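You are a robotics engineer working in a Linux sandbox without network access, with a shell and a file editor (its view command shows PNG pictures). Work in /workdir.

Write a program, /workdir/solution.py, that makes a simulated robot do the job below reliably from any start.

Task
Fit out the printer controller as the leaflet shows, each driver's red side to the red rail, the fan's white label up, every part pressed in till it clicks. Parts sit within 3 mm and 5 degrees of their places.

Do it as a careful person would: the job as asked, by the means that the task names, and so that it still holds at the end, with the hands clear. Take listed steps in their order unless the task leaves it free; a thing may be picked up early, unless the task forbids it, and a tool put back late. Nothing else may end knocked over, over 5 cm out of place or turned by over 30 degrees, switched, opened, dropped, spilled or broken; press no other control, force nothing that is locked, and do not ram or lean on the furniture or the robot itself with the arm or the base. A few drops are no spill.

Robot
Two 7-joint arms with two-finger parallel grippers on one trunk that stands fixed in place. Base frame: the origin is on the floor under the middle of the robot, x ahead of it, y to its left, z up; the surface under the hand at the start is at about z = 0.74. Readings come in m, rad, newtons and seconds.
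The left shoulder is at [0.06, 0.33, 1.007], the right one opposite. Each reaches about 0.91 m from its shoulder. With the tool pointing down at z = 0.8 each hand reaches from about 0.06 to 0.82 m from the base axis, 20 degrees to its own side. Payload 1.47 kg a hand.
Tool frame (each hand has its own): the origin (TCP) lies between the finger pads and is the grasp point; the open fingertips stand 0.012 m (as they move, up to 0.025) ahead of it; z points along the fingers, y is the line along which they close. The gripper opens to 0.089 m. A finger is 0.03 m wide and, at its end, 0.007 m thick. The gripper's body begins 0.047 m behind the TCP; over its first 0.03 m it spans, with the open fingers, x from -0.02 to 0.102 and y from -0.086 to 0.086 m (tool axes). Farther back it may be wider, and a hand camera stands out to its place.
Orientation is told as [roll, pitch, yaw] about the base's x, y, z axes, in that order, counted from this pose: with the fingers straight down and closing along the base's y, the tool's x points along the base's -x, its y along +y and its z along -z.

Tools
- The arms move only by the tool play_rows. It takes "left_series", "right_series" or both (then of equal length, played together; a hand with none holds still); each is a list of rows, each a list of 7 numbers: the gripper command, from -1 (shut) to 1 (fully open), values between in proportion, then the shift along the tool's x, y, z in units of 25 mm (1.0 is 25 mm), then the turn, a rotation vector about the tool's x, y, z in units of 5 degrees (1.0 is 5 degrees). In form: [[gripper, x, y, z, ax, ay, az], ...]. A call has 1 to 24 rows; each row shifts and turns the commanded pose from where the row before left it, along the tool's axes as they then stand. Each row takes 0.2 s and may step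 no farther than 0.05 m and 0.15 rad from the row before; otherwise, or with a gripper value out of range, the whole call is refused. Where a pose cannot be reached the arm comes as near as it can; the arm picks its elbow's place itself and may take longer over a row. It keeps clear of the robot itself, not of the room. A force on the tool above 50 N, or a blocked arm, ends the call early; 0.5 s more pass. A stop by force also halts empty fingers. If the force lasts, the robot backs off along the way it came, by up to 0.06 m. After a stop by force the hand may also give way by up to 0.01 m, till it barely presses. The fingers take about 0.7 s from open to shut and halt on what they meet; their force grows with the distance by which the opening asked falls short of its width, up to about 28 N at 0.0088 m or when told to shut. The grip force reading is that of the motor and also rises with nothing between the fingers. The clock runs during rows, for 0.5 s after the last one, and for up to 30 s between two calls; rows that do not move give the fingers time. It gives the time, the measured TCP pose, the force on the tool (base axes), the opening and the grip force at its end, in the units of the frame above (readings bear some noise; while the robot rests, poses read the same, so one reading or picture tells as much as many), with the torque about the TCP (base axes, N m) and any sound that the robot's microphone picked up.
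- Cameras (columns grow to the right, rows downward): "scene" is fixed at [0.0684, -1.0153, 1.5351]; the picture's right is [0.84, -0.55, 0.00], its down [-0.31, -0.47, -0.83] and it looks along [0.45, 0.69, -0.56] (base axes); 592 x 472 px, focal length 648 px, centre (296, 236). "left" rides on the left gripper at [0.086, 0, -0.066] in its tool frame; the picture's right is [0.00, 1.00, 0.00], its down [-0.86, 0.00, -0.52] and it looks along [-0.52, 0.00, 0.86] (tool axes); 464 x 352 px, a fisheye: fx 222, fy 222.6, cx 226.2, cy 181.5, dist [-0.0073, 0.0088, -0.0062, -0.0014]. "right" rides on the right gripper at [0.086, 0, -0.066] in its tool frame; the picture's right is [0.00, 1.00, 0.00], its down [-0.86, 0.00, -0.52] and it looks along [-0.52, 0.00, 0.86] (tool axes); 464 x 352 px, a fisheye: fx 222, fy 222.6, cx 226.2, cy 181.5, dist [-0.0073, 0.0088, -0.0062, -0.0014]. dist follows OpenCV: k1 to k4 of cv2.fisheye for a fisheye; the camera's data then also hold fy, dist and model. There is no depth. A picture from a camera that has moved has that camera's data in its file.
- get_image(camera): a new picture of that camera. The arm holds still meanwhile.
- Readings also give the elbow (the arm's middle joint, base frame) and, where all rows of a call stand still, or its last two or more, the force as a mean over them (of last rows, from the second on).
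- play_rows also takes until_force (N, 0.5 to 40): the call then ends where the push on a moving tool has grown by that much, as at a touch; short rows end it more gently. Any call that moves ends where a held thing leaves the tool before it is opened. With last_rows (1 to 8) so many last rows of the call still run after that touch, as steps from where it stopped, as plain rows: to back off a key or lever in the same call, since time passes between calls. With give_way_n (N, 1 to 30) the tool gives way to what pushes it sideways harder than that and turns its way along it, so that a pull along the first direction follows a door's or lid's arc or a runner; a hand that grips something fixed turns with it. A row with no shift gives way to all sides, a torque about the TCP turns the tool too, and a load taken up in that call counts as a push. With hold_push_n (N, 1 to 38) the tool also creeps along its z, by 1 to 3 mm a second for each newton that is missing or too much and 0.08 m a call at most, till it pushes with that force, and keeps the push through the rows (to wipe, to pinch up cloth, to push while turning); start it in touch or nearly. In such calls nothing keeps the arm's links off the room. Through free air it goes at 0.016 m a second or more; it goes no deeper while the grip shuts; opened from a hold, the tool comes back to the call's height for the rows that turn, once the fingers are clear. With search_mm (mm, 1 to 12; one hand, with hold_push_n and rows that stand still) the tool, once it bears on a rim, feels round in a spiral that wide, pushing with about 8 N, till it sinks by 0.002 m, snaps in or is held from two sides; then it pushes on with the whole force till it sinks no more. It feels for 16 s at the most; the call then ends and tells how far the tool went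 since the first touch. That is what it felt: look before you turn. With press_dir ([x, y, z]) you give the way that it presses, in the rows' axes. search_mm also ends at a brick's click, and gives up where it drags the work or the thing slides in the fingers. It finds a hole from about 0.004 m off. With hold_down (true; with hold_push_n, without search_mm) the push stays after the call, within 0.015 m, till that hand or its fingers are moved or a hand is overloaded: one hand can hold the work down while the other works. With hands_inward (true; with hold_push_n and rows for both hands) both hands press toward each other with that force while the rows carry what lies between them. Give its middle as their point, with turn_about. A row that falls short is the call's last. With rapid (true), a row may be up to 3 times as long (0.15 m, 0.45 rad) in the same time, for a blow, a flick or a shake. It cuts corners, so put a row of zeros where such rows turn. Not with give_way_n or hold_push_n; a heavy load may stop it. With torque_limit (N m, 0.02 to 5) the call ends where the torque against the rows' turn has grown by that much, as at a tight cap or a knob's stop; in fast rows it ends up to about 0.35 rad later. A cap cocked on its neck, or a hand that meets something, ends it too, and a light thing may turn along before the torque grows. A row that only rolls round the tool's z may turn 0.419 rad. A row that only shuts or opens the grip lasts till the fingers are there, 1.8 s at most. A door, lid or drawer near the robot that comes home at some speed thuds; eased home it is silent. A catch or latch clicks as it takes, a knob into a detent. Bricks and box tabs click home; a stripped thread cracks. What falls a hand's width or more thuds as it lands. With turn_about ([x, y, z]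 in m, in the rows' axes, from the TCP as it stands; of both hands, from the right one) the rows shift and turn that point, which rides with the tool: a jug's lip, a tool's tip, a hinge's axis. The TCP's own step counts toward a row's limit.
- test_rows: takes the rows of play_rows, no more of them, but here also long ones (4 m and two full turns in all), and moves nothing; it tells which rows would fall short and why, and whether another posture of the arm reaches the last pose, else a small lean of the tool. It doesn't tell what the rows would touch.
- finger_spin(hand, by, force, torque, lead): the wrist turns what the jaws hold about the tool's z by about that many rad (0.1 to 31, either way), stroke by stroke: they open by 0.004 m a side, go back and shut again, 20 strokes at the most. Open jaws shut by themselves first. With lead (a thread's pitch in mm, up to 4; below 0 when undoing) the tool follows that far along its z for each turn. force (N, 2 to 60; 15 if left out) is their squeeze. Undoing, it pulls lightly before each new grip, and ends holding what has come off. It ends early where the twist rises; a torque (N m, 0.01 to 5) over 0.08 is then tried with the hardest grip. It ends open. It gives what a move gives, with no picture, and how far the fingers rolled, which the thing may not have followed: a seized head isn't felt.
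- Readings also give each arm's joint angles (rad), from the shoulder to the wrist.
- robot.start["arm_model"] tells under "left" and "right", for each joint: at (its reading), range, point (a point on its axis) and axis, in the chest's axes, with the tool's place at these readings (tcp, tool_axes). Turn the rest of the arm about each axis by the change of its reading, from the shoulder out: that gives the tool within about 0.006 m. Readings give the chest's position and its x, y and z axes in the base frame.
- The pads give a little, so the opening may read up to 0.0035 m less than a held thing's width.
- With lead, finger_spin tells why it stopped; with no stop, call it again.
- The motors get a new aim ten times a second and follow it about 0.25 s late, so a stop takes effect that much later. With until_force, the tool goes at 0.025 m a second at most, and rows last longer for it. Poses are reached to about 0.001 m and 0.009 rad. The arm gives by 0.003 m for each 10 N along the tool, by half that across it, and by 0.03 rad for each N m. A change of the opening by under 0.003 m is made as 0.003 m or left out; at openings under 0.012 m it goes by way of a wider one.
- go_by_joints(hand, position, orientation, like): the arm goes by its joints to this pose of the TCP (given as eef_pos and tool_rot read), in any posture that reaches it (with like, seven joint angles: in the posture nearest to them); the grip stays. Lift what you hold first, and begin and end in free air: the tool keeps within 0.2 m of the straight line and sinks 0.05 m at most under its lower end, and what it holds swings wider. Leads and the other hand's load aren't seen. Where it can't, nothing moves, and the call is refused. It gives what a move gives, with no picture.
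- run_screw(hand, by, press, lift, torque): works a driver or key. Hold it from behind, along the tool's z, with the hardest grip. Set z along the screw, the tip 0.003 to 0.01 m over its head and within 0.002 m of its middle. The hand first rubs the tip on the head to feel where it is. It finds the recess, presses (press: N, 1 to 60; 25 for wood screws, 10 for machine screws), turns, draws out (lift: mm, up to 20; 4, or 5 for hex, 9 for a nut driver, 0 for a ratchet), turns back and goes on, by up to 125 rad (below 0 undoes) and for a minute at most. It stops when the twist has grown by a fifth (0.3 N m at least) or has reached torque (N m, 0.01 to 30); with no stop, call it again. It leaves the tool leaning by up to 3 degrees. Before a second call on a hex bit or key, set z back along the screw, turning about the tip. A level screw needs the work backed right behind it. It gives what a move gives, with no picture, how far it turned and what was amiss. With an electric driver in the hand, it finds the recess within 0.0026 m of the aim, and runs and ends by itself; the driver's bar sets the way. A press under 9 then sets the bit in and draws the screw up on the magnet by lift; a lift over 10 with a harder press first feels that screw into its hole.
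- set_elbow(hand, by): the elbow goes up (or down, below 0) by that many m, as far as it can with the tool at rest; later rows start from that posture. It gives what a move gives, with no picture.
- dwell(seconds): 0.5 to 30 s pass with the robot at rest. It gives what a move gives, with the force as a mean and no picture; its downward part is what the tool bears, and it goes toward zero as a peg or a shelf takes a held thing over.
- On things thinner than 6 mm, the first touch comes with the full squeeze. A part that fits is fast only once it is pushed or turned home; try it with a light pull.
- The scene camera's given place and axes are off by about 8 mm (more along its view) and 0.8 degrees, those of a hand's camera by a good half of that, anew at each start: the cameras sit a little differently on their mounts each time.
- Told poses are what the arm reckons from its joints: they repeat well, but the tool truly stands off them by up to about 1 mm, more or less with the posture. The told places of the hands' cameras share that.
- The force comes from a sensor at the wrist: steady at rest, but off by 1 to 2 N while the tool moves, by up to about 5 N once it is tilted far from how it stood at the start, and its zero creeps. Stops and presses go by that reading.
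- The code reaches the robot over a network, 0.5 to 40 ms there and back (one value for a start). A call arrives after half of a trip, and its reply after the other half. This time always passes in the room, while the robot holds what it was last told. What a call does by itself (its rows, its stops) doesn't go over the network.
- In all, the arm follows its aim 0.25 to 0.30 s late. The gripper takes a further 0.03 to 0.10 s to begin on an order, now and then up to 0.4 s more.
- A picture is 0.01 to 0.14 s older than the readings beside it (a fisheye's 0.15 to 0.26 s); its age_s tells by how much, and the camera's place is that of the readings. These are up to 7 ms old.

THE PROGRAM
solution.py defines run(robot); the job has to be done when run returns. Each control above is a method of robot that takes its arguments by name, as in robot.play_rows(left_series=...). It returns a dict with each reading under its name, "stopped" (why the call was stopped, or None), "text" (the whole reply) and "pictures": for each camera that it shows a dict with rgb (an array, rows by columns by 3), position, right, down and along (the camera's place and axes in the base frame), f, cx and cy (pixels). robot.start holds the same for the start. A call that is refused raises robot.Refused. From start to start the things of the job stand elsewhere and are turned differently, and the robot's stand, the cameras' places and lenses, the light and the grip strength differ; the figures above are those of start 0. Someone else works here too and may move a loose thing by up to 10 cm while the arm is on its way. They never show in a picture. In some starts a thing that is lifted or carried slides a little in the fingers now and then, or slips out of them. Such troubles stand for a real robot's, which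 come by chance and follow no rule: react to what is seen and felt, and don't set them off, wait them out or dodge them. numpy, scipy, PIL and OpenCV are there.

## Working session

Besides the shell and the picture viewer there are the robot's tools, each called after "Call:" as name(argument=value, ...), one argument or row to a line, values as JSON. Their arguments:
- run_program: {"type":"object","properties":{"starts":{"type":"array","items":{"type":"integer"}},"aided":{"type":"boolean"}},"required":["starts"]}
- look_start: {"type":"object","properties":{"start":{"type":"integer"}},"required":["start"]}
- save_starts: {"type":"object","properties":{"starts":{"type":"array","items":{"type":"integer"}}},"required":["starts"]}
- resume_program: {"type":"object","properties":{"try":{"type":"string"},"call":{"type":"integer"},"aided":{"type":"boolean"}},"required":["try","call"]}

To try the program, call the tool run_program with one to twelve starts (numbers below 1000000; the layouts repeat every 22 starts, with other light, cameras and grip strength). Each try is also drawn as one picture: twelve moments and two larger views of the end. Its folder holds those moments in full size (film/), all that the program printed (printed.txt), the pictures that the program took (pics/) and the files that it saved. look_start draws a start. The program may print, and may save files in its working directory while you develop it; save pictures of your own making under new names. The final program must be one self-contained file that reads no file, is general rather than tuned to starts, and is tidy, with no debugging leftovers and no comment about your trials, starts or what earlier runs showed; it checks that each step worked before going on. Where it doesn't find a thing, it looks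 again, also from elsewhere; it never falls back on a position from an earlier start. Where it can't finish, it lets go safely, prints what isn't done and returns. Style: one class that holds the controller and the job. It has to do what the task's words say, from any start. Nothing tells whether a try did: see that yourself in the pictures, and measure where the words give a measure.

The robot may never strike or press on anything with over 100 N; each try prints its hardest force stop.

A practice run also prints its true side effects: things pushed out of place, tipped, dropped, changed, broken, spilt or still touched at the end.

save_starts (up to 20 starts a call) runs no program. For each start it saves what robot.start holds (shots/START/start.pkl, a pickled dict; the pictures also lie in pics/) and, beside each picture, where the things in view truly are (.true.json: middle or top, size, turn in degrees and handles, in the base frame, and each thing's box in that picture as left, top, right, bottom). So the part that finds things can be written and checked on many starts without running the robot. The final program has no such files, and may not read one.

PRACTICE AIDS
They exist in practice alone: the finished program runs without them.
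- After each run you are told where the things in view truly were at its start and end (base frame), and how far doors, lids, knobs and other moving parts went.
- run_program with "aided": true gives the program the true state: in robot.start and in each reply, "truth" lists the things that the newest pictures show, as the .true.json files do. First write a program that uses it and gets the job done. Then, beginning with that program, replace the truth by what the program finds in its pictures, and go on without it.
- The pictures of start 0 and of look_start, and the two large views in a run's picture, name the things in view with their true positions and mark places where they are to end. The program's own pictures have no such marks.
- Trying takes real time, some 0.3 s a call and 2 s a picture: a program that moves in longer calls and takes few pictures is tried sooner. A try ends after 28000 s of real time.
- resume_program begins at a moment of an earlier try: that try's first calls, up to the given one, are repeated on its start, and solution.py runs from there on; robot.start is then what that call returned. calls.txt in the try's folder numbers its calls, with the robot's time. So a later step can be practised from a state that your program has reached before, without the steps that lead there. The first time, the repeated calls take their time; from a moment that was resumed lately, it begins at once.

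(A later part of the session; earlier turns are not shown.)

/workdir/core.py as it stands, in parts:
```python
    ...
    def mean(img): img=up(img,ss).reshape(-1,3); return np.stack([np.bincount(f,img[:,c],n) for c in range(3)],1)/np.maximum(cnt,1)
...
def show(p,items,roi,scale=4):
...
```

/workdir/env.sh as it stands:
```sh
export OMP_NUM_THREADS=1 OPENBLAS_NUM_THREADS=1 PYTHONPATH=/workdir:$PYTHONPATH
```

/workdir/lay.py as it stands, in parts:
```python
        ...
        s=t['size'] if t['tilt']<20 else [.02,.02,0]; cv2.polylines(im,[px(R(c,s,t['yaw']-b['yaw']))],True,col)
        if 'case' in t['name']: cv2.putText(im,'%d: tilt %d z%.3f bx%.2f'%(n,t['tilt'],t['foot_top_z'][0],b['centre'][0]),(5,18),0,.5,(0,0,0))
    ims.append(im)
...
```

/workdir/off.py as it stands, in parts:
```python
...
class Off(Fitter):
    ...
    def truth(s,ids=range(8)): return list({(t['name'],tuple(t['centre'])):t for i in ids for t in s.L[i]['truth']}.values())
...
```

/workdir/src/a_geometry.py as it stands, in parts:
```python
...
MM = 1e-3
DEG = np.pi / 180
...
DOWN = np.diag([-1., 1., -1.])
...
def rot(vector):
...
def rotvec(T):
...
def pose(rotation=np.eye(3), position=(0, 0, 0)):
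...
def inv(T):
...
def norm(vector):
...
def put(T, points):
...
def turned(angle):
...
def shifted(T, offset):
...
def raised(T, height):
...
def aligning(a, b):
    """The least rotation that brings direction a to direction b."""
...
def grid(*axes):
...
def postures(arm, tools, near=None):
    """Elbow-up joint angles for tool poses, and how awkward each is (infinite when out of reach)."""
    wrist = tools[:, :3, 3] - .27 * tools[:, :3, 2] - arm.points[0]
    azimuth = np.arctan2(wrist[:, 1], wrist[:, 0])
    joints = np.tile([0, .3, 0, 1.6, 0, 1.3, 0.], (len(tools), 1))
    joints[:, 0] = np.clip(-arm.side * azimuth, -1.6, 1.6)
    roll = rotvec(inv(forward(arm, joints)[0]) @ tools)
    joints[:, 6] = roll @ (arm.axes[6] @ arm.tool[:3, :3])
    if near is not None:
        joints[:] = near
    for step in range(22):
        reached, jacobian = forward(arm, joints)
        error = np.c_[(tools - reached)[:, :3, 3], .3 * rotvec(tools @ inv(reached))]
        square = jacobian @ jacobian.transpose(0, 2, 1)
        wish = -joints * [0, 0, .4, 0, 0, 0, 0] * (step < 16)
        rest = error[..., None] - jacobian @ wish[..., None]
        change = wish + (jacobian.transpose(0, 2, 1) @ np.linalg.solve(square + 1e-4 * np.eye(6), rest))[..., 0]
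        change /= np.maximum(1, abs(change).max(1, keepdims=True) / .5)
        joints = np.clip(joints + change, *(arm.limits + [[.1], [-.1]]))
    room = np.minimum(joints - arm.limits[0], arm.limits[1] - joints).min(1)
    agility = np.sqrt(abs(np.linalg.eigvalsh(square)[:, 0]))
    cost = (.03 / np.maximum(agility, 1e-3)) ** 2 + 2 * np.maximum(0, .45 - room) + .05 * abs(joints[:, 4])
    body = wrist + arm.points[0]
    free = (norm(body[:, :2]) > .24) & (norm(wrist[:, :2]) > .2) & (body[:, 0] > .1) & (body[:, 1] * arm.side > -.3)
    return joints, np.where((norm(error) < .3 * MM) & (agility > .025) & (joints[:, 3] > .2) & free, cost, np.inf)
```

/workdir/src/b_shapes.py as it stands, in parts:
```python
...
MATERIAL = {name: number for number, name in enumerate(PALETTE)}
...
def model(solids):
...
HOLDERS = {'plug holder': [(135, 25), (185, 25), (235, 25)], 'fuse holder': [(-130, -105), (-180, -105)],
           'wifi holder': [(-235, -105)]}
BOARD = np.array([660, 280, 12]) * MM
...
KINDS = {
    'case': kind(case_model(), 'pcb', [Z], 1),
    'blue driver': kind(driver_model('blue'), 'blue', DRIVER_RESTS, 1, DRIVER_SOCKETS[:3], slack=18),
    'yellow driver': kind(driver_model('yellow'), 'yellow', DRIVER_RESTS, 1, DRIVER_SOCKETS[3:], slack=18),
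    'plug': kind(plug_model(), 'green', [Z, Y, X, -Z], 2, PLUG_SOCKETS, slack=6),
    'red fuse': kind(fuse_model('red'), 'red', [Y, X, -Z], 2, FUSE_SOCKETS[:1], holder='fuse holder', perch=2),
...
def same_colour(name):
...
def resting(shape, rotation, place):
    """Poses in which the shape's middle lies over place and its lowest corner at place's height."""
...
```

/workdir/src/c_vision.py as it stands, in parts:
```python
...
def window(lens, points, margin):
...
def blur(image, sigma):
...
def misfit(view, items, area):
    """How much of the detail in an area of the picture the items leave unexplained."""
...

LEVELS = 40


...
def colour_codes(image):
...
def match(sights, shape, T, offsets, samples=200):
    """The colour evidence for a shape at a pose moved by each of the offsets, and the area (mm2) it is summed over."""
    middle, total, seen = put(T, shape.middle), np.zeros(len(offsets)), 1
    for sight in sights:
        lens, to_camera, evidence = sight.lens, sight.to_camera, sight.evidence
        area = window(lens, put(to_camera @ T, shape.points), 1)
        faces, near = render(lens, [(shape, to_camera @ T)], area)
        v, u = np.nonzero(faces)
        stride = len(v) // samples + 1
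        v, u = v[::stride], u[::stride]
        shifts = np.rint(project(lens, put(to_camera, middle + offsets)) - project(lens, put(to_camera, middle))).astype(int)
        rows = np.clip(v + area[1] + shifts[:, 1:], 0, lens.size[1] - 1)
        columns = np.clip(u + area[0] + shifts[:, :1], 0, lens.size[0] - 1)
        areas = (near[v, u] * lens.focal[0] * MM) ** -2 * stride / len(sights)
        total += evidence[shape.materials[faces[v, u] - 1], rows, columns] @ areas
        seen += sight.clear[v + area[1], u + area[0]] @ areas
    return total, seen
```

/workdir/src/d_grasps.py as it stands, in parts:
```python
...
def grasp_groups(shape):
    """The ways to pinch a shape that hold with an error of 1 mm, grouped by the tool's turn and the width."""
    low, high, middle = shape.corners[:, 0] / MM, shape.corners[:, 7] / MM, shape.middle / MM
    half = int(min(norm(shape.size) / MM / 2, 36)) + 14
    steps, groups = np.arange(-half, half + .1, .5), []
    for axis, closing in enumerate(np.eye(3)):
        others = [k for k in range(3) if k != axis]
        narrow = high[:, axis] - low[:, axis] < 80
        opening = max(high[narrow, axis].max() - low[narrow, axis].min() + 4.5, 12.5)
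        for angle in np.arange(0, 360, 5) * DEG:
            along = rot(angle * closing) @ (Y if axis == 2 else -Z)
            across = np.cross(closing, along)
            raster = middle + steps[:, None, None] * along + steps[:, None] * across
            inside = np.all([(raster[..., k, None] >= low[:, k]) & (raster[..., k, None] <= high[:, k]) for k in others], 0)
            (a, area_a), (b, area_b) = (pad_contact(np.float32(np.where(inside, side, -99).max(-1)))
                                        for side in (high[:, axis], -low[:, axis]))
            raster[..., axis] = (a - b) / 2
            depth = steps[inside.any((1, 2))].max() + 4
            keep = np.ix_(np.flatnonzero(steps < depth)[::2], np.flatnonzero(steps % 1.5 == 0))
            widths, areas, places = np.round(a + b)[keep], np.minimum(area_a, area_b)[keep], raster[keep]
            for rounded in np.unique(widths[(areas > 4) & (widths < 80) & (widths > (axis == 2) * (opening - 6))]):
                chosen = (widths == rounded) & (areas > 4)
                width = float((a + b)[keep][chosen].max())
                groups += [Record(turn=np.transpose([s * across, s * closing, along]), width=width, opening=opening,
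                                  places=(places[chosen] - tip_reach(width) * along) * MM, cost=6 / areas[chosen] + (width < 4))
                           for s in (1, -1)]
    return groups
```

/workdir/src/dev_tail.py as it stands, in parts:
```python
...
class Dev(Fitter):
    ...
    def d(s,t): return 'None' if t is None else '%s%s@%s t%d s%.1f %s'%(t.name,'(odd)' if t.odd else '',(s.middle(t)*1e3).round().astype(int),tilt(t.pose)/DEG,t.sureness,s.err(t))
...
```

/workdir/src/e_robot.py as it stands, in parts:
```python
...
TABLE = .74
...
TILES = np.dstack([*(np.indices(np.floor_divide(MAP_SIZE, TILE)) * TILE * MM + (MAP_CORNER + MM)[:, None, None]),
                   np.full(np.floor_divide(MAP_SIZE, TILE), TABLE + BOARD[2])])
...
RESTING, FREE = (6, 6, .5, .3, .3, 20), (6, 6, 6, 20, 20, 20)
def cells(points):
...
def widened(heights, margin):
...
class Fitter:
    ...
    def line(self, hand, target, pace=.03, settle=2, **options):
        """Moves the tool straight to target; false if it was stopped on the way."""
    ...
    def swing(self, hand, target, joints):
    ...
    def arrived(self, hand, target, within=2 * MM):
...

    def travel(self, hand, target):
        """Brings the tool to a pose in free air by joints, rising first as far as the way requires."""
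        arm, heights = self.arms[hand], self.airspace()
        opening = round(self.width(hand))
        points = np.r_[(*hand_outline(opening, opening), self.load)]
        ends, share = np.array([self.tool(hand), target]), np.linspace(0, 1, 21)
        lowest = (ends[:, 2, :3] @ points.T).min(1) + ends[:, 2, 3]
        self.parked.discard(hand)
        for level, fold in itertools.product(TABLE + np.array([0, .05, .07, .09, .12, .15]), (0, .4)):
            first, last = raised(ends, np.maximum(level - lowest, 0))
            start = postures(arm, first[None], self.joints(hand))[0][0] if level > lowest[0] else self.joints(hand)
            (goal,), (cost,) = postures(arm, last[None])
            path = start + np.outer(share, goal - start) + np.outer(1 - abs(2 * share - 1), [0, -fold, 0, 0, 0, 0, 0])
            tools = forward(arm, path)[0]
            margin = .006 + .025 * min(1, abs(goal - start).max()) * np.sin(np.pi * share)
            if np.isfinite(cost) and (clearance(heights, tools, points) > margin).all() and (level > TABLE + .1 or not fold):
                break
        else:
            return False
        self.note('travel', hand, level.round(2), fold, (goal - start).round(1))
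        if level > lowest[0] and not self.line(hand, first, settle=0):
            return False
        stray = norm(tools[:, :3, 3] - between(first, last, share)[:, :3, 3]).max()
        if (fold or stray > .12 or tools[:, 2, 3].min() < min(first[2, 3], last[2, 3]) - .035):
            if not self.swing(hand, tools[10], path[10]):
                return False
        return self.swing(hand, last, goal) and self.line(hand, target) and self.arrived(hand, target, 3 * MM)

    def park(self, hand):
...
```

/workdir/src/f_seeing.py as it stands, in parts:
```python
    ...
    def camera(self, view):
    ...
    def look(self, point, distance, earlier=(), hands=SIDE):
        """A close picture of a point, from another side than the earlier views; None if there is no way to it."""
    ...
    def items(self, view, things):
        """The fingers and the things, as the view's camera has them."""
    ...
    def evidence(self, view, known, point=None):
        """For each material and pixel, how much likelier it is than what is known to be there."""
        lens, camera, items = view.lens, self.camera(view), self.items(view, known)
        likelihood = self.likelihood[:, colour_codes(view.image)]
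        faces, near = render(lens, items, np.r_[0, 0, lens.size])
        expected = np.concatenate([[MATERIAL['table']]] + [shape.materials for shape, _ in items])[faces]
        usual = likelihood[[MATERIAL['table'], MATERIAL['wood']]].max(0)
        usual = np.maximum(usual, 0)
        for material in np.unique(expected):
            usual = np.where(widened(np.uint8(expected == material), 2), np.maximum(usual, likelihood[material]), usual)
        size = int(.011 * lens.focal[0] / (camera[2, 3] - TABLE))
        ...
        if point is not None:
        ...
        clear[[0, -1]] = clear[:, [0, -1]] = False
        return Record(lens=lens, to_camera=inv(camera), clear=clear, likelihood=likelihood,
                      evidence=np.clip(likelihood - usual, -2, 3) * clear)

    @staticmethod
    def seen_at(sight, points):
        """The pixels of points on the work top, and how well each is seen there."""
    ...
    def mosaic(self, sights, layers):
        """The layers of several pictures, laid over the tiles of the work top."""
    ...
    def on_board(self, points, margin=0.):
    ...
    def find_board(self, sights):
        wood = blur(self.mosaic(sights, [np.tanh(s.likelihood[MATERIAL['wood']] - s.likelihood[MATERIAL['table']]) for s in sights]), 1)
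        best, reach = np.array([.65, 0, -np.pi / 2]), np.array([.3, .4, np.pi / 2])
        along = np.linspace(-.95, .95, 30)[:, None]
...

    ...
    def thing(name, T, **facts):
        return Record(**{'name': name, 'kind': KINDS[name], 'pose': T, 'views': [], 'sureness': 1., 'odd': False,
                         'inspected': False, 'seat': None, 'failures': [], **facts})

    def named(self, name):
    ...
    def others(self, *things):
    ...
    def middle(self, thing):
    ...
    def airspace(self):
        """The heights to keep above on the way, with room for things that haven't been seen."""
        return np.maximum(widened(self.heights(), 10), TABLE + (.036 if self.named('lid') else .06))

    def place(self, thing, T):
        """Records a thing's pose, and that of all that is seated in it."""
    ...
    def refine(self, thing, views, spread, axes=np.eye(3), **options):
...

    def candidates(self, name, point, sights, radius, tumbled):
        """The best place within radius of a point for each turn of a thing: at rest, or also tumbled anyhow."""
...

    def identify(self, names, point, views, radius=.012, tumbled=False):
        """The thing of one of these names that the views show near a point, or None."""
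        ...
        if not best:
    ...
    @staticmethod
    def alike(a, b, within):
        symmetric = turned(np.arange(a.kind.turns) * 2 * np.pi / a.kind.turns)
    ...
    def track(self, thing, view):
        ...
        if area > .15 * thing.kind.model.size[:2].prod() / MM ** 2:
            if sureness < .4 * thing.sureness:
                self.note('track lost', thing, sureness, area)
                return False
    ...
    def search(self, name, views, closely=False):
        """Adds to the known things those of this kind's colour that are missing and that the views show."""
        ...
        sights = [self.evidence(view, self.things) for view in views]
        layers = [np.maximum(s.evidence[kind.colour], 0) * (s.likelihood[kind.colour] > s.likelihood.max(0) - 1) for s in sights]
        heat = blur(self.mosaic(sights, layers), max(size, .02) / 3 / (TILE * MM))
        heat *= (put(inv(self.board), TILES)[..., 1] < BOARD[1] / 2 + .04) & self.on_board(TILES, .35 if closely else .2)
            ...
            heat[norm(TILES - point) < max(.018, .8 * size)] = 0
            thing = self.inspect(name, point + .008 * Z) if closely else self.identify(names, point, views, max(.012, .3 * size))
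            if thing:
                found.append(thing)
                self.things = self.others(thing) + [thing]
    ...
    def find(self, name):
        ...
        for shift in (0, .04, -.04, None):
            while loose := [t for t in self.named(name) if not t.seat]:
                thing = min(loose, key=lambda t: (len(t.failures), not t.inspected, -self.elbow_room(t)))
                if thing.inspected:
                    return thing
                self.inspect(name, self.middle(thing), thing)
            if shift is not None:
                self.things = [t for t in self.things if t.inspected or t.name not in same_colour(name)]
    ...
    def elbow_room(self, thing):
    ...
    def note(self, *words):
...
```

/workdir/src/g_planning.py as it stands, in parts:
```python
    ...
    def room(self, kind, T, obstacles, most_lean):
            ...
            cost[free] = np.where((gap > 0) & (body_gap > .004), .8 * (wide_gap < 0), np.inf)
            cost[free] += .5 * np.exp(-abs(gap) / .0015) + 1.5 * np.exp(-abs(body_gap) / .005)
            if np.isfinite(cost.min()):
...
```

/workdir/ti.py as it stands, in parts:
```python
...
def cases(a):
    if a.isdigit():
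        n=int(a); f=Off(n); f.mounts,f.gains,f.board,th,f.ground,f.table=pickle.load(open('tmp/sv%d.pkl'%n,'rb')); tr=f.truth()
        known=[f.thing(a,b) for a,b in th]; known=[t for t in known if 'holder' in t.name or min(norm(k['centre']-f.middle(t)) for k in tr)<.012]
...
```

```bash
cd /workdir; . ./env.sh; cat > ti3.py <<'E'
import pickle,glob,numpy as np
R=[r for p in sorted(glob.glob('tmp/ti_*.pkl')) for r in pickle.load(open(p,'rb')) if r[3]]
def bad(t): return t[3]>2.6 or t[4]>6 or t[5]>8
for r in R:
    if (r[0][-3:],r[1][0]) in [('119',12),('120',16),('120',18),('136',94),('136',13),('136',33),('136',108),('136',184),('137',64),('137',100),('114',22),('136',113)]:
        print(r[0][-3:],r[1],r[2],' | '.join('%s%d g%d e%.0f/%.0f/%.0f'%('o'*t[2],t[0],t[1],*t[3:6]) for t in sorted(r[3],key=lambda t:-t[0])))
for k in (0,.1,.2,.3,.5,.8):
  for odd in (.9,.8):
    nb=[]; m=[]; no=0
    for r in R:
        F=r[3]
        if all(bad(t) for t in F): continue
        b=max(t[1] for t in F); a=max(t[0] for t in F)
        s=np.array([t[0]/a*(odd if t[2] else 1)+k*(t[1]-b)/len(r[1])/a for t in F]); t=F[s.argmax()]; no+=t[2]
        if bad(t): nb.append((r[0][-3:],r[1][0],r[2][:4],*np.round(t[3:6]).astype(int).tolist()))
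        w=[x for x,t in zip(s,F) if t[3]>4 or t[4]>20 or t[5]>20]
        if w: m.append(max(x for x,t in zip(s,F) if not bad(t))-max(w))
    print(k,odd,'odd',no,'margin',np.round(np.percentile(m,[50,10,3,1,0]),2),nb)
E
python ti3.py
```

```text
114 [22, 23] terminal plug o1160 g895 e2/1/2 | o1158 g838 e1/2/2 | o1049 g-1240 e1/1/0 | 1028 g-1099 e4/0/4 | o1027 g-1061 e2/1/2 | 912 g-1703 e4/0/20 | 879 g-894 e1/0/0 | 849 g-1475 e4/0/4
119 [12, 13] flat fuse o598 g-370 e1/19/3 | o598 g503 e1/1/2 | 596 g568 e1/0/1 | o594 g509 e1/1/0 | o565 g-302 e1/2/5 | 491 g749 e6/0/1 | 449 g-1832 e3/0/21 | 443 g-1769 e1/0/24
120 [16, 17] driver module o808 g1888 e3/2/0 | o802 g1331 e4/3/0 | o780 g1938 e3/0/0 | 738 g133 e2/0/0 | o716 g-431 e6/21/0
120 [18, 19] flat fuse 613 g81 e2/0/0 | o611 g443 e1/5/1 | o609 g517 e1/9/1 | o607 g464 e1/6/2 | 592 g-71 e2/0/5 | o578 g-232 e1/10/7 | 409 g-429 e5/0/1 | 398 g-1991 e3/0/30
136 [13] driver module 1077 g988 e2/0/0 | 1073 g786 e2/0/4 | 743 g-821 e2/0/45 | 713 g991 e2/0/180
136 [33] driver module 1129 g888 e3/0/0 | 1006 g-318 e4/0/20 | 905 g-836 e3/0/31 | 702 g-203 e5/0/72
136 [94, 95] flat fuse 426 g709 e2/0/1 | 422 g574 e2/0/2 | o422 g990 e2/8/1 | o416 g1002 e2/9/0 | o358 g-718 e3/7/5 | 353 g363 e6/0/1 | o352 g343 e6/6/1
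136 [108, 109] flat fuse o661 g1458 e1/3/0 | o660 g1330 e1/1/0 | o657 g1456 e1/2/1 | 647 g1254 e1/0/0 | 611 g-246 e1/0/9 | o601 g-235 e3/8/6 | 465 g-1783 e2/0/34 | 451 g82 e8/0/1
136 [113, 114] flat fuse o254 g-25 e8/163/4 | 240 g-266 e7/180/0 | o226 g-99 e7/120/0 | o216 g164 e8/136/11 | o186 g53 e6/173/0
136 [184] flat fuse 503 g-795 e4/0/104 | 501 g-452 e4/0/83 | 412 g-1037 e3/0/48 | 298 g785 e2/0/1
137 [64] terminal plug 411 g190 e2/180/3 | 401 g787 e1/0/1 | 361 g-333 e4/90/0 | 335 g-489 e4/90/0
137 [100] flat fuse 595 g-496 e2/0/88 | 472 g899 e1/0/1 | 464 g-975 e1/0/126 | 446 g-969 e1/0/55
0 0.9 odd 6 margin [ 0.26  0.14  0.07 -0.05 -0.41] [('136', 147, 'flat', 0, 9, 0), ('136', 184, 'flat', 4, 0, 104), ('137', 64, 'term', 2, 180, 3), ('137', 100, 'flat', 2, 0, 88)]
0 0.8 odd 2 margin [ 0.27  0.15  0.02 -0.06 -0.41] [('114', 22, 'term', 4, 0, 4), ('136', 145, 'flat', 4, 25, 3), ('136', 147, 'flat', 5, 25, 6), ('136', 184, 'flat', 4, 0, 104), ('137', 64, 'term', 2, 180, 3), ('137', 100, 'flat', 2, 0, 88)]
0.1 0.9 odd 19 margin [ 0.4   0.2   0.15  0.09 -0.16] [('120', 16, 'driv', 3, 2, 0), ('136', 147, 'flat', 0, 9, 0), ('136', 184, 'flat', 4, 0, 83)]
0.1 0.8 odd 4 margin [ 0.41  0.21  0.13  0.09 -0.16] [('114', 22, 'term', 4, 0, 4), ('136', 147, 'flat', 0, 9, 0), ('136', 184, 'flat', 4, 0, 83)]
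0.2 0.9 odd 29 margin [0.52 0.27 0.18 0.14 0.09] [('120', 16, 'driv', 3, 2, 0), ('120', 32, 'term', 3, 1, 1), ('136', 147, 'flat', 0, 9, 0), ('136', 167, 'flat', 2, 7, 0)]
0.2 0.8 odd 10 margin [0.53 0.28 0.19 0.14 0.09] [('120', 16, 'driv', 3, 2, 0), ('136', 147, 'flat', 0, 9, 0)]
0.3 0.9 odd 43 margin [0.65 0.34 0.22 0.14 0.13] [('120', 16, 'driv', 3, 2, 0), ('120', 18, 'flat', 1, 9, 1), ('120', 32, 'term', 3, 1, 1), ('136', 167, 'flat', 2, 7, 0)]
0.3 0.8 odd 22 margin [0.64 0.34 0.23 0.18 0.13] [('120', 16, 'driv', 3, 2, 0), ('120', 32, 'term', 3, 1, 1)]
0.5 0.9 odd 57 margin [0.93 0.44 0.28 0.13 0.1 ] [('120', 16, 'driv', 3, 2, 0), ('120', 18, 'flat', 1, 9, 1), ('120', 32, 'term', 3, 1, 1), ('136', 94, 'flat', 2, 8, 1), ('136', 167, 'flat', 2, 7, 0)]
0.5 0.8 odd 32 margin [0.92 0.45 0.28 0.2  0.1 ] [('120', 16, 'driv', 3, 2, 0), ('120', 32, 'term', 3, 1, 1), ('136', 167, 'flat', 2, 7, 0)]
0.8 0.9 odd 81 margin [1.36 0.58 0.34 0.12 0.05] [('120', 16, 'driv', 3, 2, 0), ('120', 18, 'flat', 1, 9, 1), ('120', 32, 'term', 3, 1, 1), ('136', 94, 'flat', 2, 9, 0), ('136', 167, 'flat', 2, 7, 0)]
0.8 0.8 odd 51 margin [1.32 0.58 0.34 0.18 0.05] [('120', 16, 'driv', 3, 2, 0), ('120', 18, 'flat', 1, 9, 1), ('120', 32, 'term', 3, 1, 1), ('136', 94, 'flat', 2, 9, 0), ('136', 167, 'flat', 2, 7, 0)]
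```

```bash
cd /workdir
awk -F'[[/]' '($2>=320 && $2<=352) || ($2>=475 && $2<=506)' runs/014_start136/printed.txt | cut -c1-150; awk -F'[[/]' '($2>=520 && $2<=550) || ($2>=640 && $2<=690)' runs/014_start137/printed.txt | cut -c1-150; grep -h slide runs/014_*/printed.txt | cut -c1-80
```

```text
     yellow driver@[478  96 750] t104 s1.0 TRUE[-0.  -1.4  1.6] t103 
     red fuse@[502  72 742] t89 s1.6 TRUE[ 1.6 -1.1 -0.6] t90 
[320/46] inspect yellow driver -> yellow driver@[477  98 748] t102 s2.1 TRUE[-0.8  1.   0.1] t103 | o992:t103 o980:t103 967:t102 o934:t108 757:t104 o7
[320/46]  plan yellow driver left w14 [62 53  0]>[120 -38] t12 gap5.2 [402. 239.] c4.1
[327/47]   track yellow driver@[478  97 749] t102 s2.1 TRUE[ 0.4 -0.   0.6] t103 moved [ 1.2 -1.   0.5] [-0.   0.   0.5] s2.7 a377
[327/47]   track red fuse@[501  73 742] t89 s1.6 TRUE[ 0.6  0.5 -0.6] t90 moved [-1.   1.6  0. ] [ 0.  -0.  -3.8] s2.1 a204
[327/47]  plan yellow driver left w14 [63 53  0]>[120 -38] t12 gap5.7 [402. 239.] c3.3
[331/47]   lower [-0.4 -0.2  0. ] [-0.1  0.   0. ] F [ 0.   0.2 -0.3]  w30.0
[332/47]   gripped 14.1 want 13.9
[339/47]   lower [ 0.5 -0.2 -0.2] [-0.  -0.2 -0. ] F [ 0.4 -0.1  0.1] stop w14.1
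[343/48]   set down None UNSURE  o992:t103 o980:t103 967:t102 o934:t108 757:t104 o710:t114 704:t102 680:t104
[351/50] inspect yellow driver -> yellow driver@[401 242 751] t0 s2.4 TRUE[0.2 0.1 0.3] t0 | 958:t0 o949:t3 o891:t3 o873:t5 o658:t15
[351/50]  plan yellow driver left w14 [-60   0   0]>[-90   0] t0 gap14.3 SEAT c1.5
[481/66]   track plug@[ 400 -329  746] t90 s2.2 TRUE[ 0.2 -0.7  0.4] t90 moved [-1.2  0.   0. ] [-0.  -0.  -0.9] s2.8 a369
[481/66]  plan plug left w17 [120  55   0]>[120 -35] t0 gap3.7 [401. 241.] c2.6
[485/66]   lower [-0.3 -0.1  0.3] [-0. -0. -0.] F [ 0.1  0.3 -0.3]  w26.6
[486/66]   gripped 18.1 want 17.3
[494/66]   lower [ 0.4 -0.   2.9] [-0.  -0.3 -0.1] F [ 0.1 -0.1  0.2] stop w18.1
[498/67]   set down None UNSURE  961:t90 769:t90 739:t90 726:t90
[506/69] inspect plug -> plug@[402 241 751] t0 s2.7 TRUE[ 0.6 -0.2 -0.6] t0 | 949:t0 o784:t97 o771:t171 756:t179 725:t179 718:t89 o709:t96 o700:t91
[506/69]  plan plug left w13 [30  0  0]>[-90   0] t0 gap14.4 SEAT c1.3
     case@[549 -40 761] t0 s1.7 TRUE[ 0.3  0.  -0.5] t0 
     lid@[645 162 775] t4 s2.2 TRUE[2.  4.8 1. ] t0 
[520/72] inspect plug -> plug@[ 597 -307  758] t89 s2.4 TRUE[-0.3  0.2  0.4] t90 | 962:t89 o957:t90 o957:t88 o757:t79 o747:t75 677:t90 674:t179 637:t1
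[520/72]  plan plug right w17 [-87  45   0]>[-105  -39] t6 gap6.0 [ 386. -238.] c4.3
[525/73]   track plug@[ 597 -307  758] t89 s2.4 TRUE[-0.3 -0.5  0.4] t90 moved [-0.1 -0.6  0. ] [-0.  -0.   0.3] s2.8 a372
[525/73]   track plug holder@[ 634 -276  756] t0 s1.0  moved [-0.  -0.1  0. ] [-0.  -0.   0.1] s0.6 a387
[525/73]  plan plug right w17 [-87  45   0]>[-105  -39] t6 gap6.0 [ 386. -238.] c3.8
[529/73]   lower [-0.2  0.8  0.2] [ 0.  -0.2 -0.1] F [ 1.2 -0.2  0.5]  w26.9
[530/73]   gripped 17.9 want 17.3
[537/73]   lower [-0.2 -0.1  0.8] [-0.   0.  -0.3] F [ 0.4 -0.7  0.4] stop w17.9
[541/74]   set down None UNSURE  962:t89 o957:t90 o957:t88 o757:t79 o747:t75 677:t90 674:t179 637:t179
[549/76] inspect plug -> plug@[ 385 -237  751] t0 s2.6 TRUE[-0.7 -0.3 -0.5] t0 | 953:t0 o806:t173 o784:t84 741:t179 o703:t81 o688:t87 680:t90 599:t89
[549/76]  plan plug right w13 [165   0   0]>[-90   0] t0 gap15.5 SEAT c1.6
[641/89]   track red fuse@[428   7 742] t89 s2.0 TRUE[-0.  -0.2 -0.6] t90 moved [ 0.  -0.6 -0. ] [-0.   0.  -3.1] s1.8 a326
[641/89]   track blue fuse@[406 -30 742] t89 s1.9 TRUE[-0.2  0.2 -0.6] t90 moved [0. 0. 0.] [ 0. -0. -0.] s0.0 a1
[641/89]  plan red fuse left w19 [-110   60    0]>[  0 -30] t0 gap0.5 holder c4.2
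[645/89]   lower [ 0.4  0.2 -0.4] [ 0.   0.1 -0.3] F [ 0.4 -2.3  0.1] stop w28.2
[646/89]   gripped 19.2 want 18.8
[649/89] REFUSED it found no way there; nothing moved
[649/89]    TRAVEL FAILED left [480.7  89.3 808. ] [  0 -30   0] at [421.6 -11.2 885.9] [-110   60    0]
[655/89]   lower [-0.4 -0.2 -0.2] [ 0.2 -0.3 -0. ] F [ 0.2 -2.2  0.3] stop w19.2
[659/90]   set down red fuse@[385 240 742] t89 s2.0 TRUE[-0.8 -1.7 -0.6] t90 ok [-0.8 -0.7 -0. ] 670:t89 577:t89 576:t89 450:t89
[659/90]  plan red fuse right w19 [-94  60   0]>[  0 -30] t0 gap0.5 holder c4.7
[667/91]   track red fuse@[386 241 742] t89 s2.0 TRUE[-0.5 -1.2 -0.6] t90 moved [0.3 0.5 0. ] [-0.   0.  -0.7] s1.8 a335
[667/91]  plan red fuse right w19 [-95  60   0]>[  0 -30] t0 gap0.5 holder c4.0
[671/91]   lower [-0.3  0.7 -0.5] [-0.3  0.1  0.2] F [3.  0.4 2.3]  w28.2
[672/91]   gripped 19.2 want 18.8
[677/92]   slide [ 0.2 -0.   0.7 -0.   1.2 -0. ] TRUE[0.3 0.2 0. ] t1
[677/92]   track fuse holder@[503 140 756] t0 s1.0  moved [-1.   0.6  0. ] [-0.  -0.   0.2] s0.8 a258
[680/92]   lower [0.9 0.5 1. ] [-0.1  0.   0.1] F [ 1.4 -0.6  1.2] stop w19.2
[684/93]   set down red fuse@[504 140 763] t0 s1.8 TRUE[0.3 0.1 0.4] t0 ok [1.4 0.3 0. ] 546:t0
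[684/93]  plan red fuse right w5 [-90   0   0]>[-90   0] t0 gap6.9 SEAT c1.3
[689/94]   track red fuse@[504 140 764] t0 s2.0 TRUE[-0.2  0.2  0.5] t0 moved [-0.5  0.   0.1] [-0.  -0.  -1.5] s2.6 a113
[689/94]   TRACK LOST fuse holder@[503 140 756] t0 s1.0  s-1.0 a222
[689/94]  plan red fuse right w5 [-91   0   0]>[-90   0] t0 gap7.0 SEAT c0.8
[85/16]   slide [-0.  -0.  -0.3  0.   0.2  0. ] TRUE[-0.1  2.3  0.2] t1
[162/25]   slide [ 0.  -0.   3.1  0.   0.9 -0. ] TRUE[ 0.4  0.2 -0.2] t0
[194/29]   slide [-0.1 -0.  -0.5 -0.   0.1 -0. ] TRUE[ 0.  -0.   0.4] t0
[250/36]   slide [-0.   0.  -0.2  0.   0.8 -0. ] TRUE[-0.2  1.8  0.2] t1
[304/43]   slide [-0.  -0.  -0.3  0.   0.1 -0. ] TRUE[-0.2  1.9  0.7] t0
[366/52]   slide [-0.1 -0.  -0.5  0.  -0.3 -0. ] TRUE[ 0.5 -0.5  0.8] t0
[521/71]   slide [-0.  -0.  -0.1 -0.  -0.3 -0. ] TRUE[ 0.9 -1.8 -0.2] t1
[544/74]   slide [-0.  -0.  -0.1 -0.  -0.4 -0. ] TRUE[ 0.3 -1.2 -0.1] t1
[632/89]   slide [ 0.   0.  -0.   0.  -0.4 -0. ] TRUE[-0.3 -0.7  0.2] t0
[777/112]   slide [ 0.  0.  3. -0.  0.  0.] TRUE[ 2.  -0.4 -9. ] t180
[807/117]   slide [-0.  -0.  -0.3 -0.   0.1 -0. ] TRUE[ 0.5 -1.2 -6.7] t180
[820/118]   slide [ 0.  -0.  -1.8 -0.  -0.  -0. ] TRUE[ 0.7 -1.7 -6.5] t178
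[907/133]   slide [-0.1 -0.  -0.4  0.   0.2 -0. ] TRUE[-0.4 -0.3  0.1] t1
[1134/171]   slide [-0.  -0.  -0.   0.   0.4 -0. ] TRUE[ 0.3 -0.9  0.5] t0
[1156/174]   slide [-0.   0.  -0.2  0.   0.2 -0. ] TRUE[ 0.1 -0.7 -0.4] t1
[1233/184]   slide [ 0.  -0.  -0.1  0.   0.6 -0. ] TRUE[0.8 0.3 1.3] t1
[1265/189]   slide [-0.1 -0.  -0.4  0.   0.3 -0. ] TRUE[-0.1 -1.1  0.7] t2
[1297/194]   slide [-0.  -0.1  0.1 -0.  -0.1 -0. ] TRUE[ 0.4 -0.3 -0.2] t0
[1326/199]   slide [ 0.1 -0.1 -0.4  0.1  0.2 -0.1] TRUE[ 0.1 -0.6 -0.9] t1
[1357/204]   slide [-0.  -0.1 -0.3 -0.   0.5 -0. ] TRUE[ 0.8 -0.6 -0.4] t0
[210/31]   slide [-0.  -0.  -0.5  0.   0.3 -0. ] TRUE[0.7 0.8 0.6] t0
[234/34]   slide [-0.  -0.  -0.4  0.   0.4 -0. ] TRUE[0.4 0.8 0.1] t0
[302/44]   slide [-0.   0.  -0.4  0.  -0.3  0. ] TRUE[ 0.9 -1.5  0.2] t0
[354/51]   slide [-0.   0.  -0.3  0.   0.5 -0. ] TRUE[0.9 0.2 1.2] t1
[433/60]   slide [-0.   0.  -0.4  0.   0.3 -0. ] TRUE[0.2 1.2 0.3] t0
[500/69]   slide [-0.1 -0.  -0.9  0.  -0.3 -0. ] TRUE[0.1 0.2 0.9] t0
[564/78]   slide [ 0.   0.   0.1  0.   1.2 -0. ] TRUE[-0.3 -0.4  0.1] t1
[616/85]   slide [-0.   0.   0.   0.  -0.1 -0. ] TRUE[-0.1 -0.   0.1] t0
[677/92]   slide [ 0.2 -0.   0.7 -0.   1.2 -0. ] TRUE[0.3 0.2 0. ] t1
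[699/95]   slide [-0.1  0.  -0.4  0.   0.4 -0. ] TRUE[-0.3  0.   0.3] t0
[730/100]   slide [ 0.1  0.  -1.3  0.   0.8 -0. ] TRUE[-0.6  0.3  0.9] t0
[752/103]   slide [-0.1  0.  -0.3  0.   0.4 -0. ] TRUE[0.  0.2 0.6] t1
[775/106]   slide [ 0.2 -0.  -0.7 -0.   0.4  0. ] TRUE[-0.7 -0.2  0.7] t1
[807/111]   slide [-0.3 -0.  -0.6 -0.  -0.7  0. ] TRUE[ 0.  -0.6 -0.3] t1
[843/116]   slide [-0.2 -0.   0.7  0.   0.3 -0. ] TRUE[-0.4  0.3  0. ] t1
```

```bash
cd /workdir; . ./env.sh; cat > tmp/d1.py <<'E'
from off import *
for n in (110,112,113,116,120):
    f=Off(n); f.mounts,f.gains,f.board,th,f.ground,f.table=pickle.load(open('tmp/sv%d.pkl'%n,'rb')); f.things=[f.thing(a,b,inspected=True) for a,b in th]
    c=f.named('case')[0]; k=[k for k in f.truth() if 'case' in k['name']][0]
    L=inv(f.board)@c.pose
    print(n,k['centre'],k['yaw'],k['tilt'],k['foot_top_z'],'local',L[:3,3]*1e3,rotvec(L)/DEG,'corners',put(L,np.array([[x,y,-10.5] for x in(-84,84) for y in(-54,54)])*MM).round(3).tolist())
E
python tmp/d1.py
```

```text
110 [0.506, -0.087, 0.759] -21.0 6 [0.739, 0.779] local [  -3.72 -152.14    6.24] [ 5.57 -2.6  69.79] corners [[0.018, -0.248, -0.014], [-0.084, -0.211, -0.009], [0.076, -0.091, 0.0], [-0.026, -0.054, 0.006]]
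112 [0.497, -0.057, 0.758] 47.0 5 [0.739, 0.777] local [   1.53 -164.89    4.34] [  3.01  -8.15 137.37] corners [[0.1, -0.18, -0.008], [0.027, -0.26, -0.017], [-0.024, -0.068, 0.005], [-0.097, -0.147, -0.004]]
113 [0.443, -0.085, 0.757] 12.0 5 [0.739, 0.776] local [  37.64 -169.89    4.98] [  3.52  -5.14 102.3 ] corners [[0.108, -0.239, -0.012], [0.003, -0.262, -0.015], [0.072, -0.076, 0.004], [-0.033, -0.099, 0.001]]
116 [0.43, -0.038, 0.757] 157.0 5 [0.739, 0.775] local [  21.69 -182.15    4.43] [   3.31    5.32 -113.32] corners [[0.006, -0.083, 0.003], [0.105, -0.126, -0.001], [-0.061, -0.237, -0.011], [0.038, -0.279, -0.015]]
120 [0.457, -0.023, 0.759] -4.0 6 [0.739, 0.778] local [ -15.09 -152.6     4.01] [ 5.48 -2.03 85.07] corners [[0.031, -0.24, -0.016], [-0.076, -0.231, -0.011], [0.046, -0.073, -0.002], [-0.062, -0.064, 0.003]]
```

```bash
cd /workdir; . ./env.sh; cp -r src tmp/src_v1; cat > ed.py <<'E'
def sub(file,*pairs):
    p='/workdir/src/'+file; s=open(p).read()
    for a,b in zip(pairs[::2],pairs[1::2]):
        assert s.count(a)==1,(file,s.count(a),a); s=s.replace(a,b)
    open(p,'w').write(s)
def method(file,name,new):
    import re
    p='/workdir/src/'+file; s=open(p).read()
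    m=re.search(r'^    def %s\(.*?(?=^\n    (def |@|# ---)|^\n\n|\Z)'%name,s,re.S|re.M); assert m,name
    open(p,'w').write(s[:m.start()]+new.lstrip('\n')+s[m.end():])
E
python - <<'E'
from ed import *
sub('a_geometry.py',"""    free = (norm(body[:, :2]) > .24) & (norm(wrist[:, :2]) > .2) & (body[:, 0] > .1) & (body[:, 1] * arm.side > -.3)
""","""    across = np.maximum(-body[:, 1] * arm.side, 0)
    free = (norm(body[:, :2]) > .24) & (norm(wrist[:, :2]) > .2) & (body[:, 0] > .1 + .45 * across) & (across < .3)
""")
sub('c_vision.py',"total += evidence[shape.materials[faces[v, u] - 1], rows, columns] @ areas",
 "total += evidence[shape.materials[faces[v, u] - 1], rows, columns] @ np.float32(areas / UNIT)",
 "LEVELS = 40\n","LEVELS, UNIT = 40, 40\n")
sub('d_grasps.py',"cost=6 / areas[chosen]","cost=14 / areas[chosen]")
sub('g_planning.py',"cost[free] += .5 * np.exp","cost[free] += .3 * np.exp")
sub('f_seeing.py',
"""        likelihood = self.likelihood[:, colour_codes(view.image)]
""","""        codes = colour_codes(view.image)
        likelihood = self.likelihood[:, codes]
""",
"""        return Record(lens=lens, to_camera=inv(camera), clear=clear, likelihood=likelihood,
                      evidence=np.clip(likelihood - usual, -2, 3) * clear)
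""","""        evidence = np.array([np.int8(np.clip(layer - usual, -2, 3) * UNIT) * clear for layer in likelihood])
        return Record(lens=lens, to_camera=inv(camera), clear=clear, codes=codes, evidence=evidence)
""",
"""        wood = blur(self.mosaic(sights, [np.tanh(s.likelihood[MATERIAL['wood']] - s.likelihood[MATERIAL['table']]) for s in sights]), 1)
""","""        wooden = np.tanh(self.likelihood[MATERIAL['wood']] - self.likelihood[MATERIAL['table']])
        wood = blur(self.mosaic(sights, [wooden[sight.codes] for sight in sights]), 1)
""",
"""        for sight in sights:
            v, u, weight = self.seen_at(sight, TILES)
            table = sight.likelihood[MATERIAL['table']] > np.maximum(sight.likelihood[[MATERIAL['wood'], MATERIAL['white']]].max(0), 1)
            free |= (blur(np.float32(table), 1)[v, u] > .8) & (weight > 0)
""","""        table = self.likelihood[MATERIAL['table']] > self.likelihood[[MATERIAL['wood'], MATERIAL['white']]].max(0, initial=1)
        for sight in sights:
            v, u, weight = self.seen_at(sight, TILES)
            free |= (blur(np.float32(table[sight.codes]), 1)[v, u] > .8) & (weight > 0)
""",
"""        layers = [np.maximum(s.evidence[kind.colour], 0) * (s.likelihood[kind.colour] > s.likelihood.max(0) - 1) for s in sights]
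""","""        likeliest = self.likelihood[kind.colour] > self.likelihood.max(0) - 1
        layers = [np.maximum(sight.evidence[kind.colour], 0) * likeliest[sight.codes] / UNIT for sight in sights]
""",
"""                         'inspected': False, 'seat': None, 'failures': [], **facts})""",
"""                         'inspected': False, 'seat': None, 'failures': [], 'moves': 0, **facts})""",
"""        return np.maximum(widened(self.heights(), 10), TABLE + (.036 if self.named('lid') else .06))
""","""        heights = np.maximum(widened(self.heights(), 10), TABLE + (.036 if self.named('lid') else .06))
        for lid in self.named('lid'):
            if not lid.inspected and not lid.seat:
                reach = cv2.circle(np.zeros_like(heights), np.flip(cells(self.middle(lid))).tolist(), 190, TABLE + .058, -1)
                heights = np.maximum(heights, reach)
        return heights
""",
"""            if sureness < .4 * thing.sureness:
""","""            if thing.name not in HOLDERS and sureness < min(.4 * thing.sureness, .5):
""")
method('f_seeing.py','candidates','''
    def candidates(self, name, point, sights, radius, tumbled, guess):
        """The best place within radius of a point for each turn of a thing: at rest, as guessed, or also tumbled anyhow."""
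        kind, steps = KINDS[name], np.linspace(-radius, radius, 13)
        places = np.r_[point[:2], TABLE] + grid(steps, steps, [0, BOARD[2]])
        places = places[np.where(places[:, 2] > TABLE, self.on_board(places, .005), ~self.on_board(places, -.005))]
        floor = np.median(self.heights()[cells(places)])
        if floor > places[:, 2].max() + .003:
            places = np.r_[places, places * [1, 1, 0] + floor * Z]
        spot, nudges, options = places.mean(0), grid(*[np.linspace(-.003, .003, 7)] * 2, [0]), []
        for up in kind.rests:
            yaws = np.arange(0, 360 / kind.turns ** abs(up[2]), 5 if kind.large else 12) * DEG
            options += [(T, places - spot, False) for T in resting(kind.model, rot(np.outer(yaws, Z)) @ aligning(up, Z), spot)]
        if tumbled and not kind.large:
            offsets = grid(steps[2:-2], steps[2:-2], np.arange(places[:, 2].min(), places[:, 2].max() + .01, .003) - spot[2])
            turns = Rotation.random(1600 // kind.turns, random_state=0).as_matrix()
            options += [(T, offsets, True) for T in resting(kind.model, turns, spot)]
        for holder in self.named(kind.holder):
            if norm(holder.pose[:2, 3] - point[:2]) < radius + .01:
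                headlong = resting(kind.model, holder.pose[:3, :3] @ DOWN, holder.pose[:3, 3] + .008 * Z)
                options += [(raised(holder.pose, kind.perch), nudges, False), (headlong, nudges, False)]
        if guess and guess.name == name:
            options.append((guess.pose, nudges, guess.odd))
        for T, offsets, odd in options:
            scores = match(sights, kind.model, T, offsets)[0]
            yield self.thing(name, shifted(T, offsets[scores.argmax()]), score=scores.max(), odd=odd)
''')
method('f_seeing.py','identify','''
    def identify(self, names, point, views, radius, closely=False, guess=None):
        """The thing of one of these names that the views show near a point, or None."""
        sights = [self.evidence(view, self.things, point) for view in views]
        weights = np.array([self.seen_at(sight, point)[2] for sight in sights])
        best = [i for i in np.argsort(-weights)[:3] if weights[i] > 0]
        if not best:
            return None
        views, sights = [views[i] for i in best], [sights[i] for i in best]
        for reach, tumbled in ((2.5 * radius, False), (radius, True)) if closely else ((radius, False),):
            found = [t for name in names for t in self.candidates(name, point, sights, reach, tumbled, guess)]
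            found.sort(key=lambda t: -t.score)
            point = self.middle(found[0])
        finalists = []
        for t in found:
            rivals = [other for other in finalists if other.odd == t.odd]
            if t.score > .5 * found[0].score and len(rivals) < 5 and not any(self.alike(t, other, 25 * DEG) for other in rivals):
                finalists.append(t)
        around = point + grid(*[(-1, 1)] * 3) * (.012 + norm(found[0].kind.model.size) / 3)
        areas = [window(view.lens, put(inv(self.camera(view)), around), 2) for view in views]
        for t in finalists:
            t.pose = self.refine(t, views, FREE if t.odd or t.kind.large else RESTING)
            (t.score,), area = match(sights, t.kind.model, t.pose, np.zeros((1, 3)), 3000)
            t.sureness, t.views = t.score / area, views
            misfits = [misfit(view, self.items(view, self.things + [t]), area) for view, area in zip(views, areas)]
            t.merit = t.score * (.9 if t.odd else 1) - .25 * np.mean(misfits)
        self.note('finalists', finalists)
        finalists = sorted((t for t in finalists if t.sureness > .3), key=lambda t: -t.merit)
        at_rest = [t for t in finalists if not t.odd and self.alike(t, finalists[0], 12 * DEG, .003)]
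        return next(iter(at_rest + finalists), None)
''')
sub('f_seeing.py',"    @staticmethod\n    def alike(","    def alike(")
method('f_seeing.py','alike','''
    def alike(self, a, b, angle, distance=1.):
        symmetric = turned(np.arange(a.kind.turns) * 2 * np.pi / a.kind.turns)
        return (a.name == b.name and norm(self.middle(a) - self.middle(b)) < distance
                and norm(rotvec(inv(b.pose) @ a.pose @ symmetric)).min() < angle)
''')
method('f_seeing.py','inspect','''
    def inspect(self, thing):
        """Takes close pictures of a thing from two sides and notes what they show; forgets it if it isn't there."""
        point, large, views = self.middle(thing), thing.kind.large, []
        for _ in range(2):
            view = self.look(point, .21 if large else .135, views)
            views += [view] if view else []
        self.things = self.others(thing)
        found = self.identify(same_colour(thing.name), point, views, .02 if large else .009, True, thing)
        if found:
            self.things.append(thing)
            self.update(thing, found)
        self.note('inspect', thing, found)
        return found is not None

    def update(self, thing, found):
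        thing.name, thing.kind, thing.odd, thing.inspected = found.name, found.kind, found.odd, True
        thing.views, thing.sureness, thing.score = found.views, found.sureness, found.score
        self.place(thing, found.pose)
''')
sub('f_seeing.py',"""            thing = self.inspect(name, point + .008 * Z) if closely else self.identify(names, point, views, max(.012, .3 * size))
            if thing:
""","""            if closely:
                thing = self.thing(name, resting(kind.model, np.eye(3), point - .005 * Z), odd=True)
            else:
                thing = self.identify(names, point, views, max(.012, .3 * size))
            if thing and (not closely or self.inspect(thing)):
""",
"""            while loose := [t for t in self.named(name) if not t.seat]:
                thing = min(loose, key=lambda t: (len(t.failures), not t.inspected, -self.elbow_room(t)))
                if thing.inspected:
                    return thing
                self.inspect(name, self.middle(thing), thing)
""","""            while loose := [t for t in self.named(name) if t.kind.large or not t.seat]:
                thing = min(loose, key=lambda t: (len(t.failures) // 3, not t.moves, not t.inspected, -self.elbow_room(t)))
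                if thing.inspected:
                    return thing
                self.inspect(thing)
""")
sub('e_robot.py','''    def travel(self, hand, target):
''','''    def travel(self, hand, target, detour=False):
''',
"""        for level, fold in itertools.product(TABLE + np.array([0, .05, .07, .09, .12, .15]), (0, .4)):
""","""        routes = [] if detour else [(TABLE + level, 0) for level in (0, .05, .07, .09, .12, .15)]
        for level, fold in routes + [(TABLE + level, .4) for level in (.12, .15, .2)]:
""",
" > margin).all() and (level > TABLE + .1 or not fold):"," > margin).all():",
"""        if (fold or stray > .12 or tools[:, 2, 3].min() < min(first[2, 3], last[2, 3]) - .035):
            if not self.swing(hand, tools[10], path[10]):
                return False
        return self.swing(hand, last, goal) and self.line(hand, target) and self.arrived(hand, target, 3 * MM)
""","""        split = fold or stray > .12 or tools[:, 2, 3].min() < min(first[2, 3], last[2, 3]) - .035
        if not all(self.swing(hand, *leg) for leg in [(tools[10], path[10])] * bool(split) + [(last, goal)]):
            return not (detour or self.reading['stopped']) and self.travel(hand, target, True)
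        return self.line(hand, target) and self.arrived(hand, target, 3 * MM)
""")
E
grep -n "inspect(" src/*.py
```

```text
src/f_seeing.py:260:    def inspect(self, thing):
src/f_seeing.py:328:            if thing and (not closely or self.inspect(thing)):
src/f_seeing.py:357:                self.inspect(thing)
src/h_handling.py:229:                self.inspect(blockers[0].name, self.middle(blockers[0]), blockers[0])
src/h_handling.py:284:                    nearest = self.inspect(nearest.name, self.middle(nearest), nearest)
```

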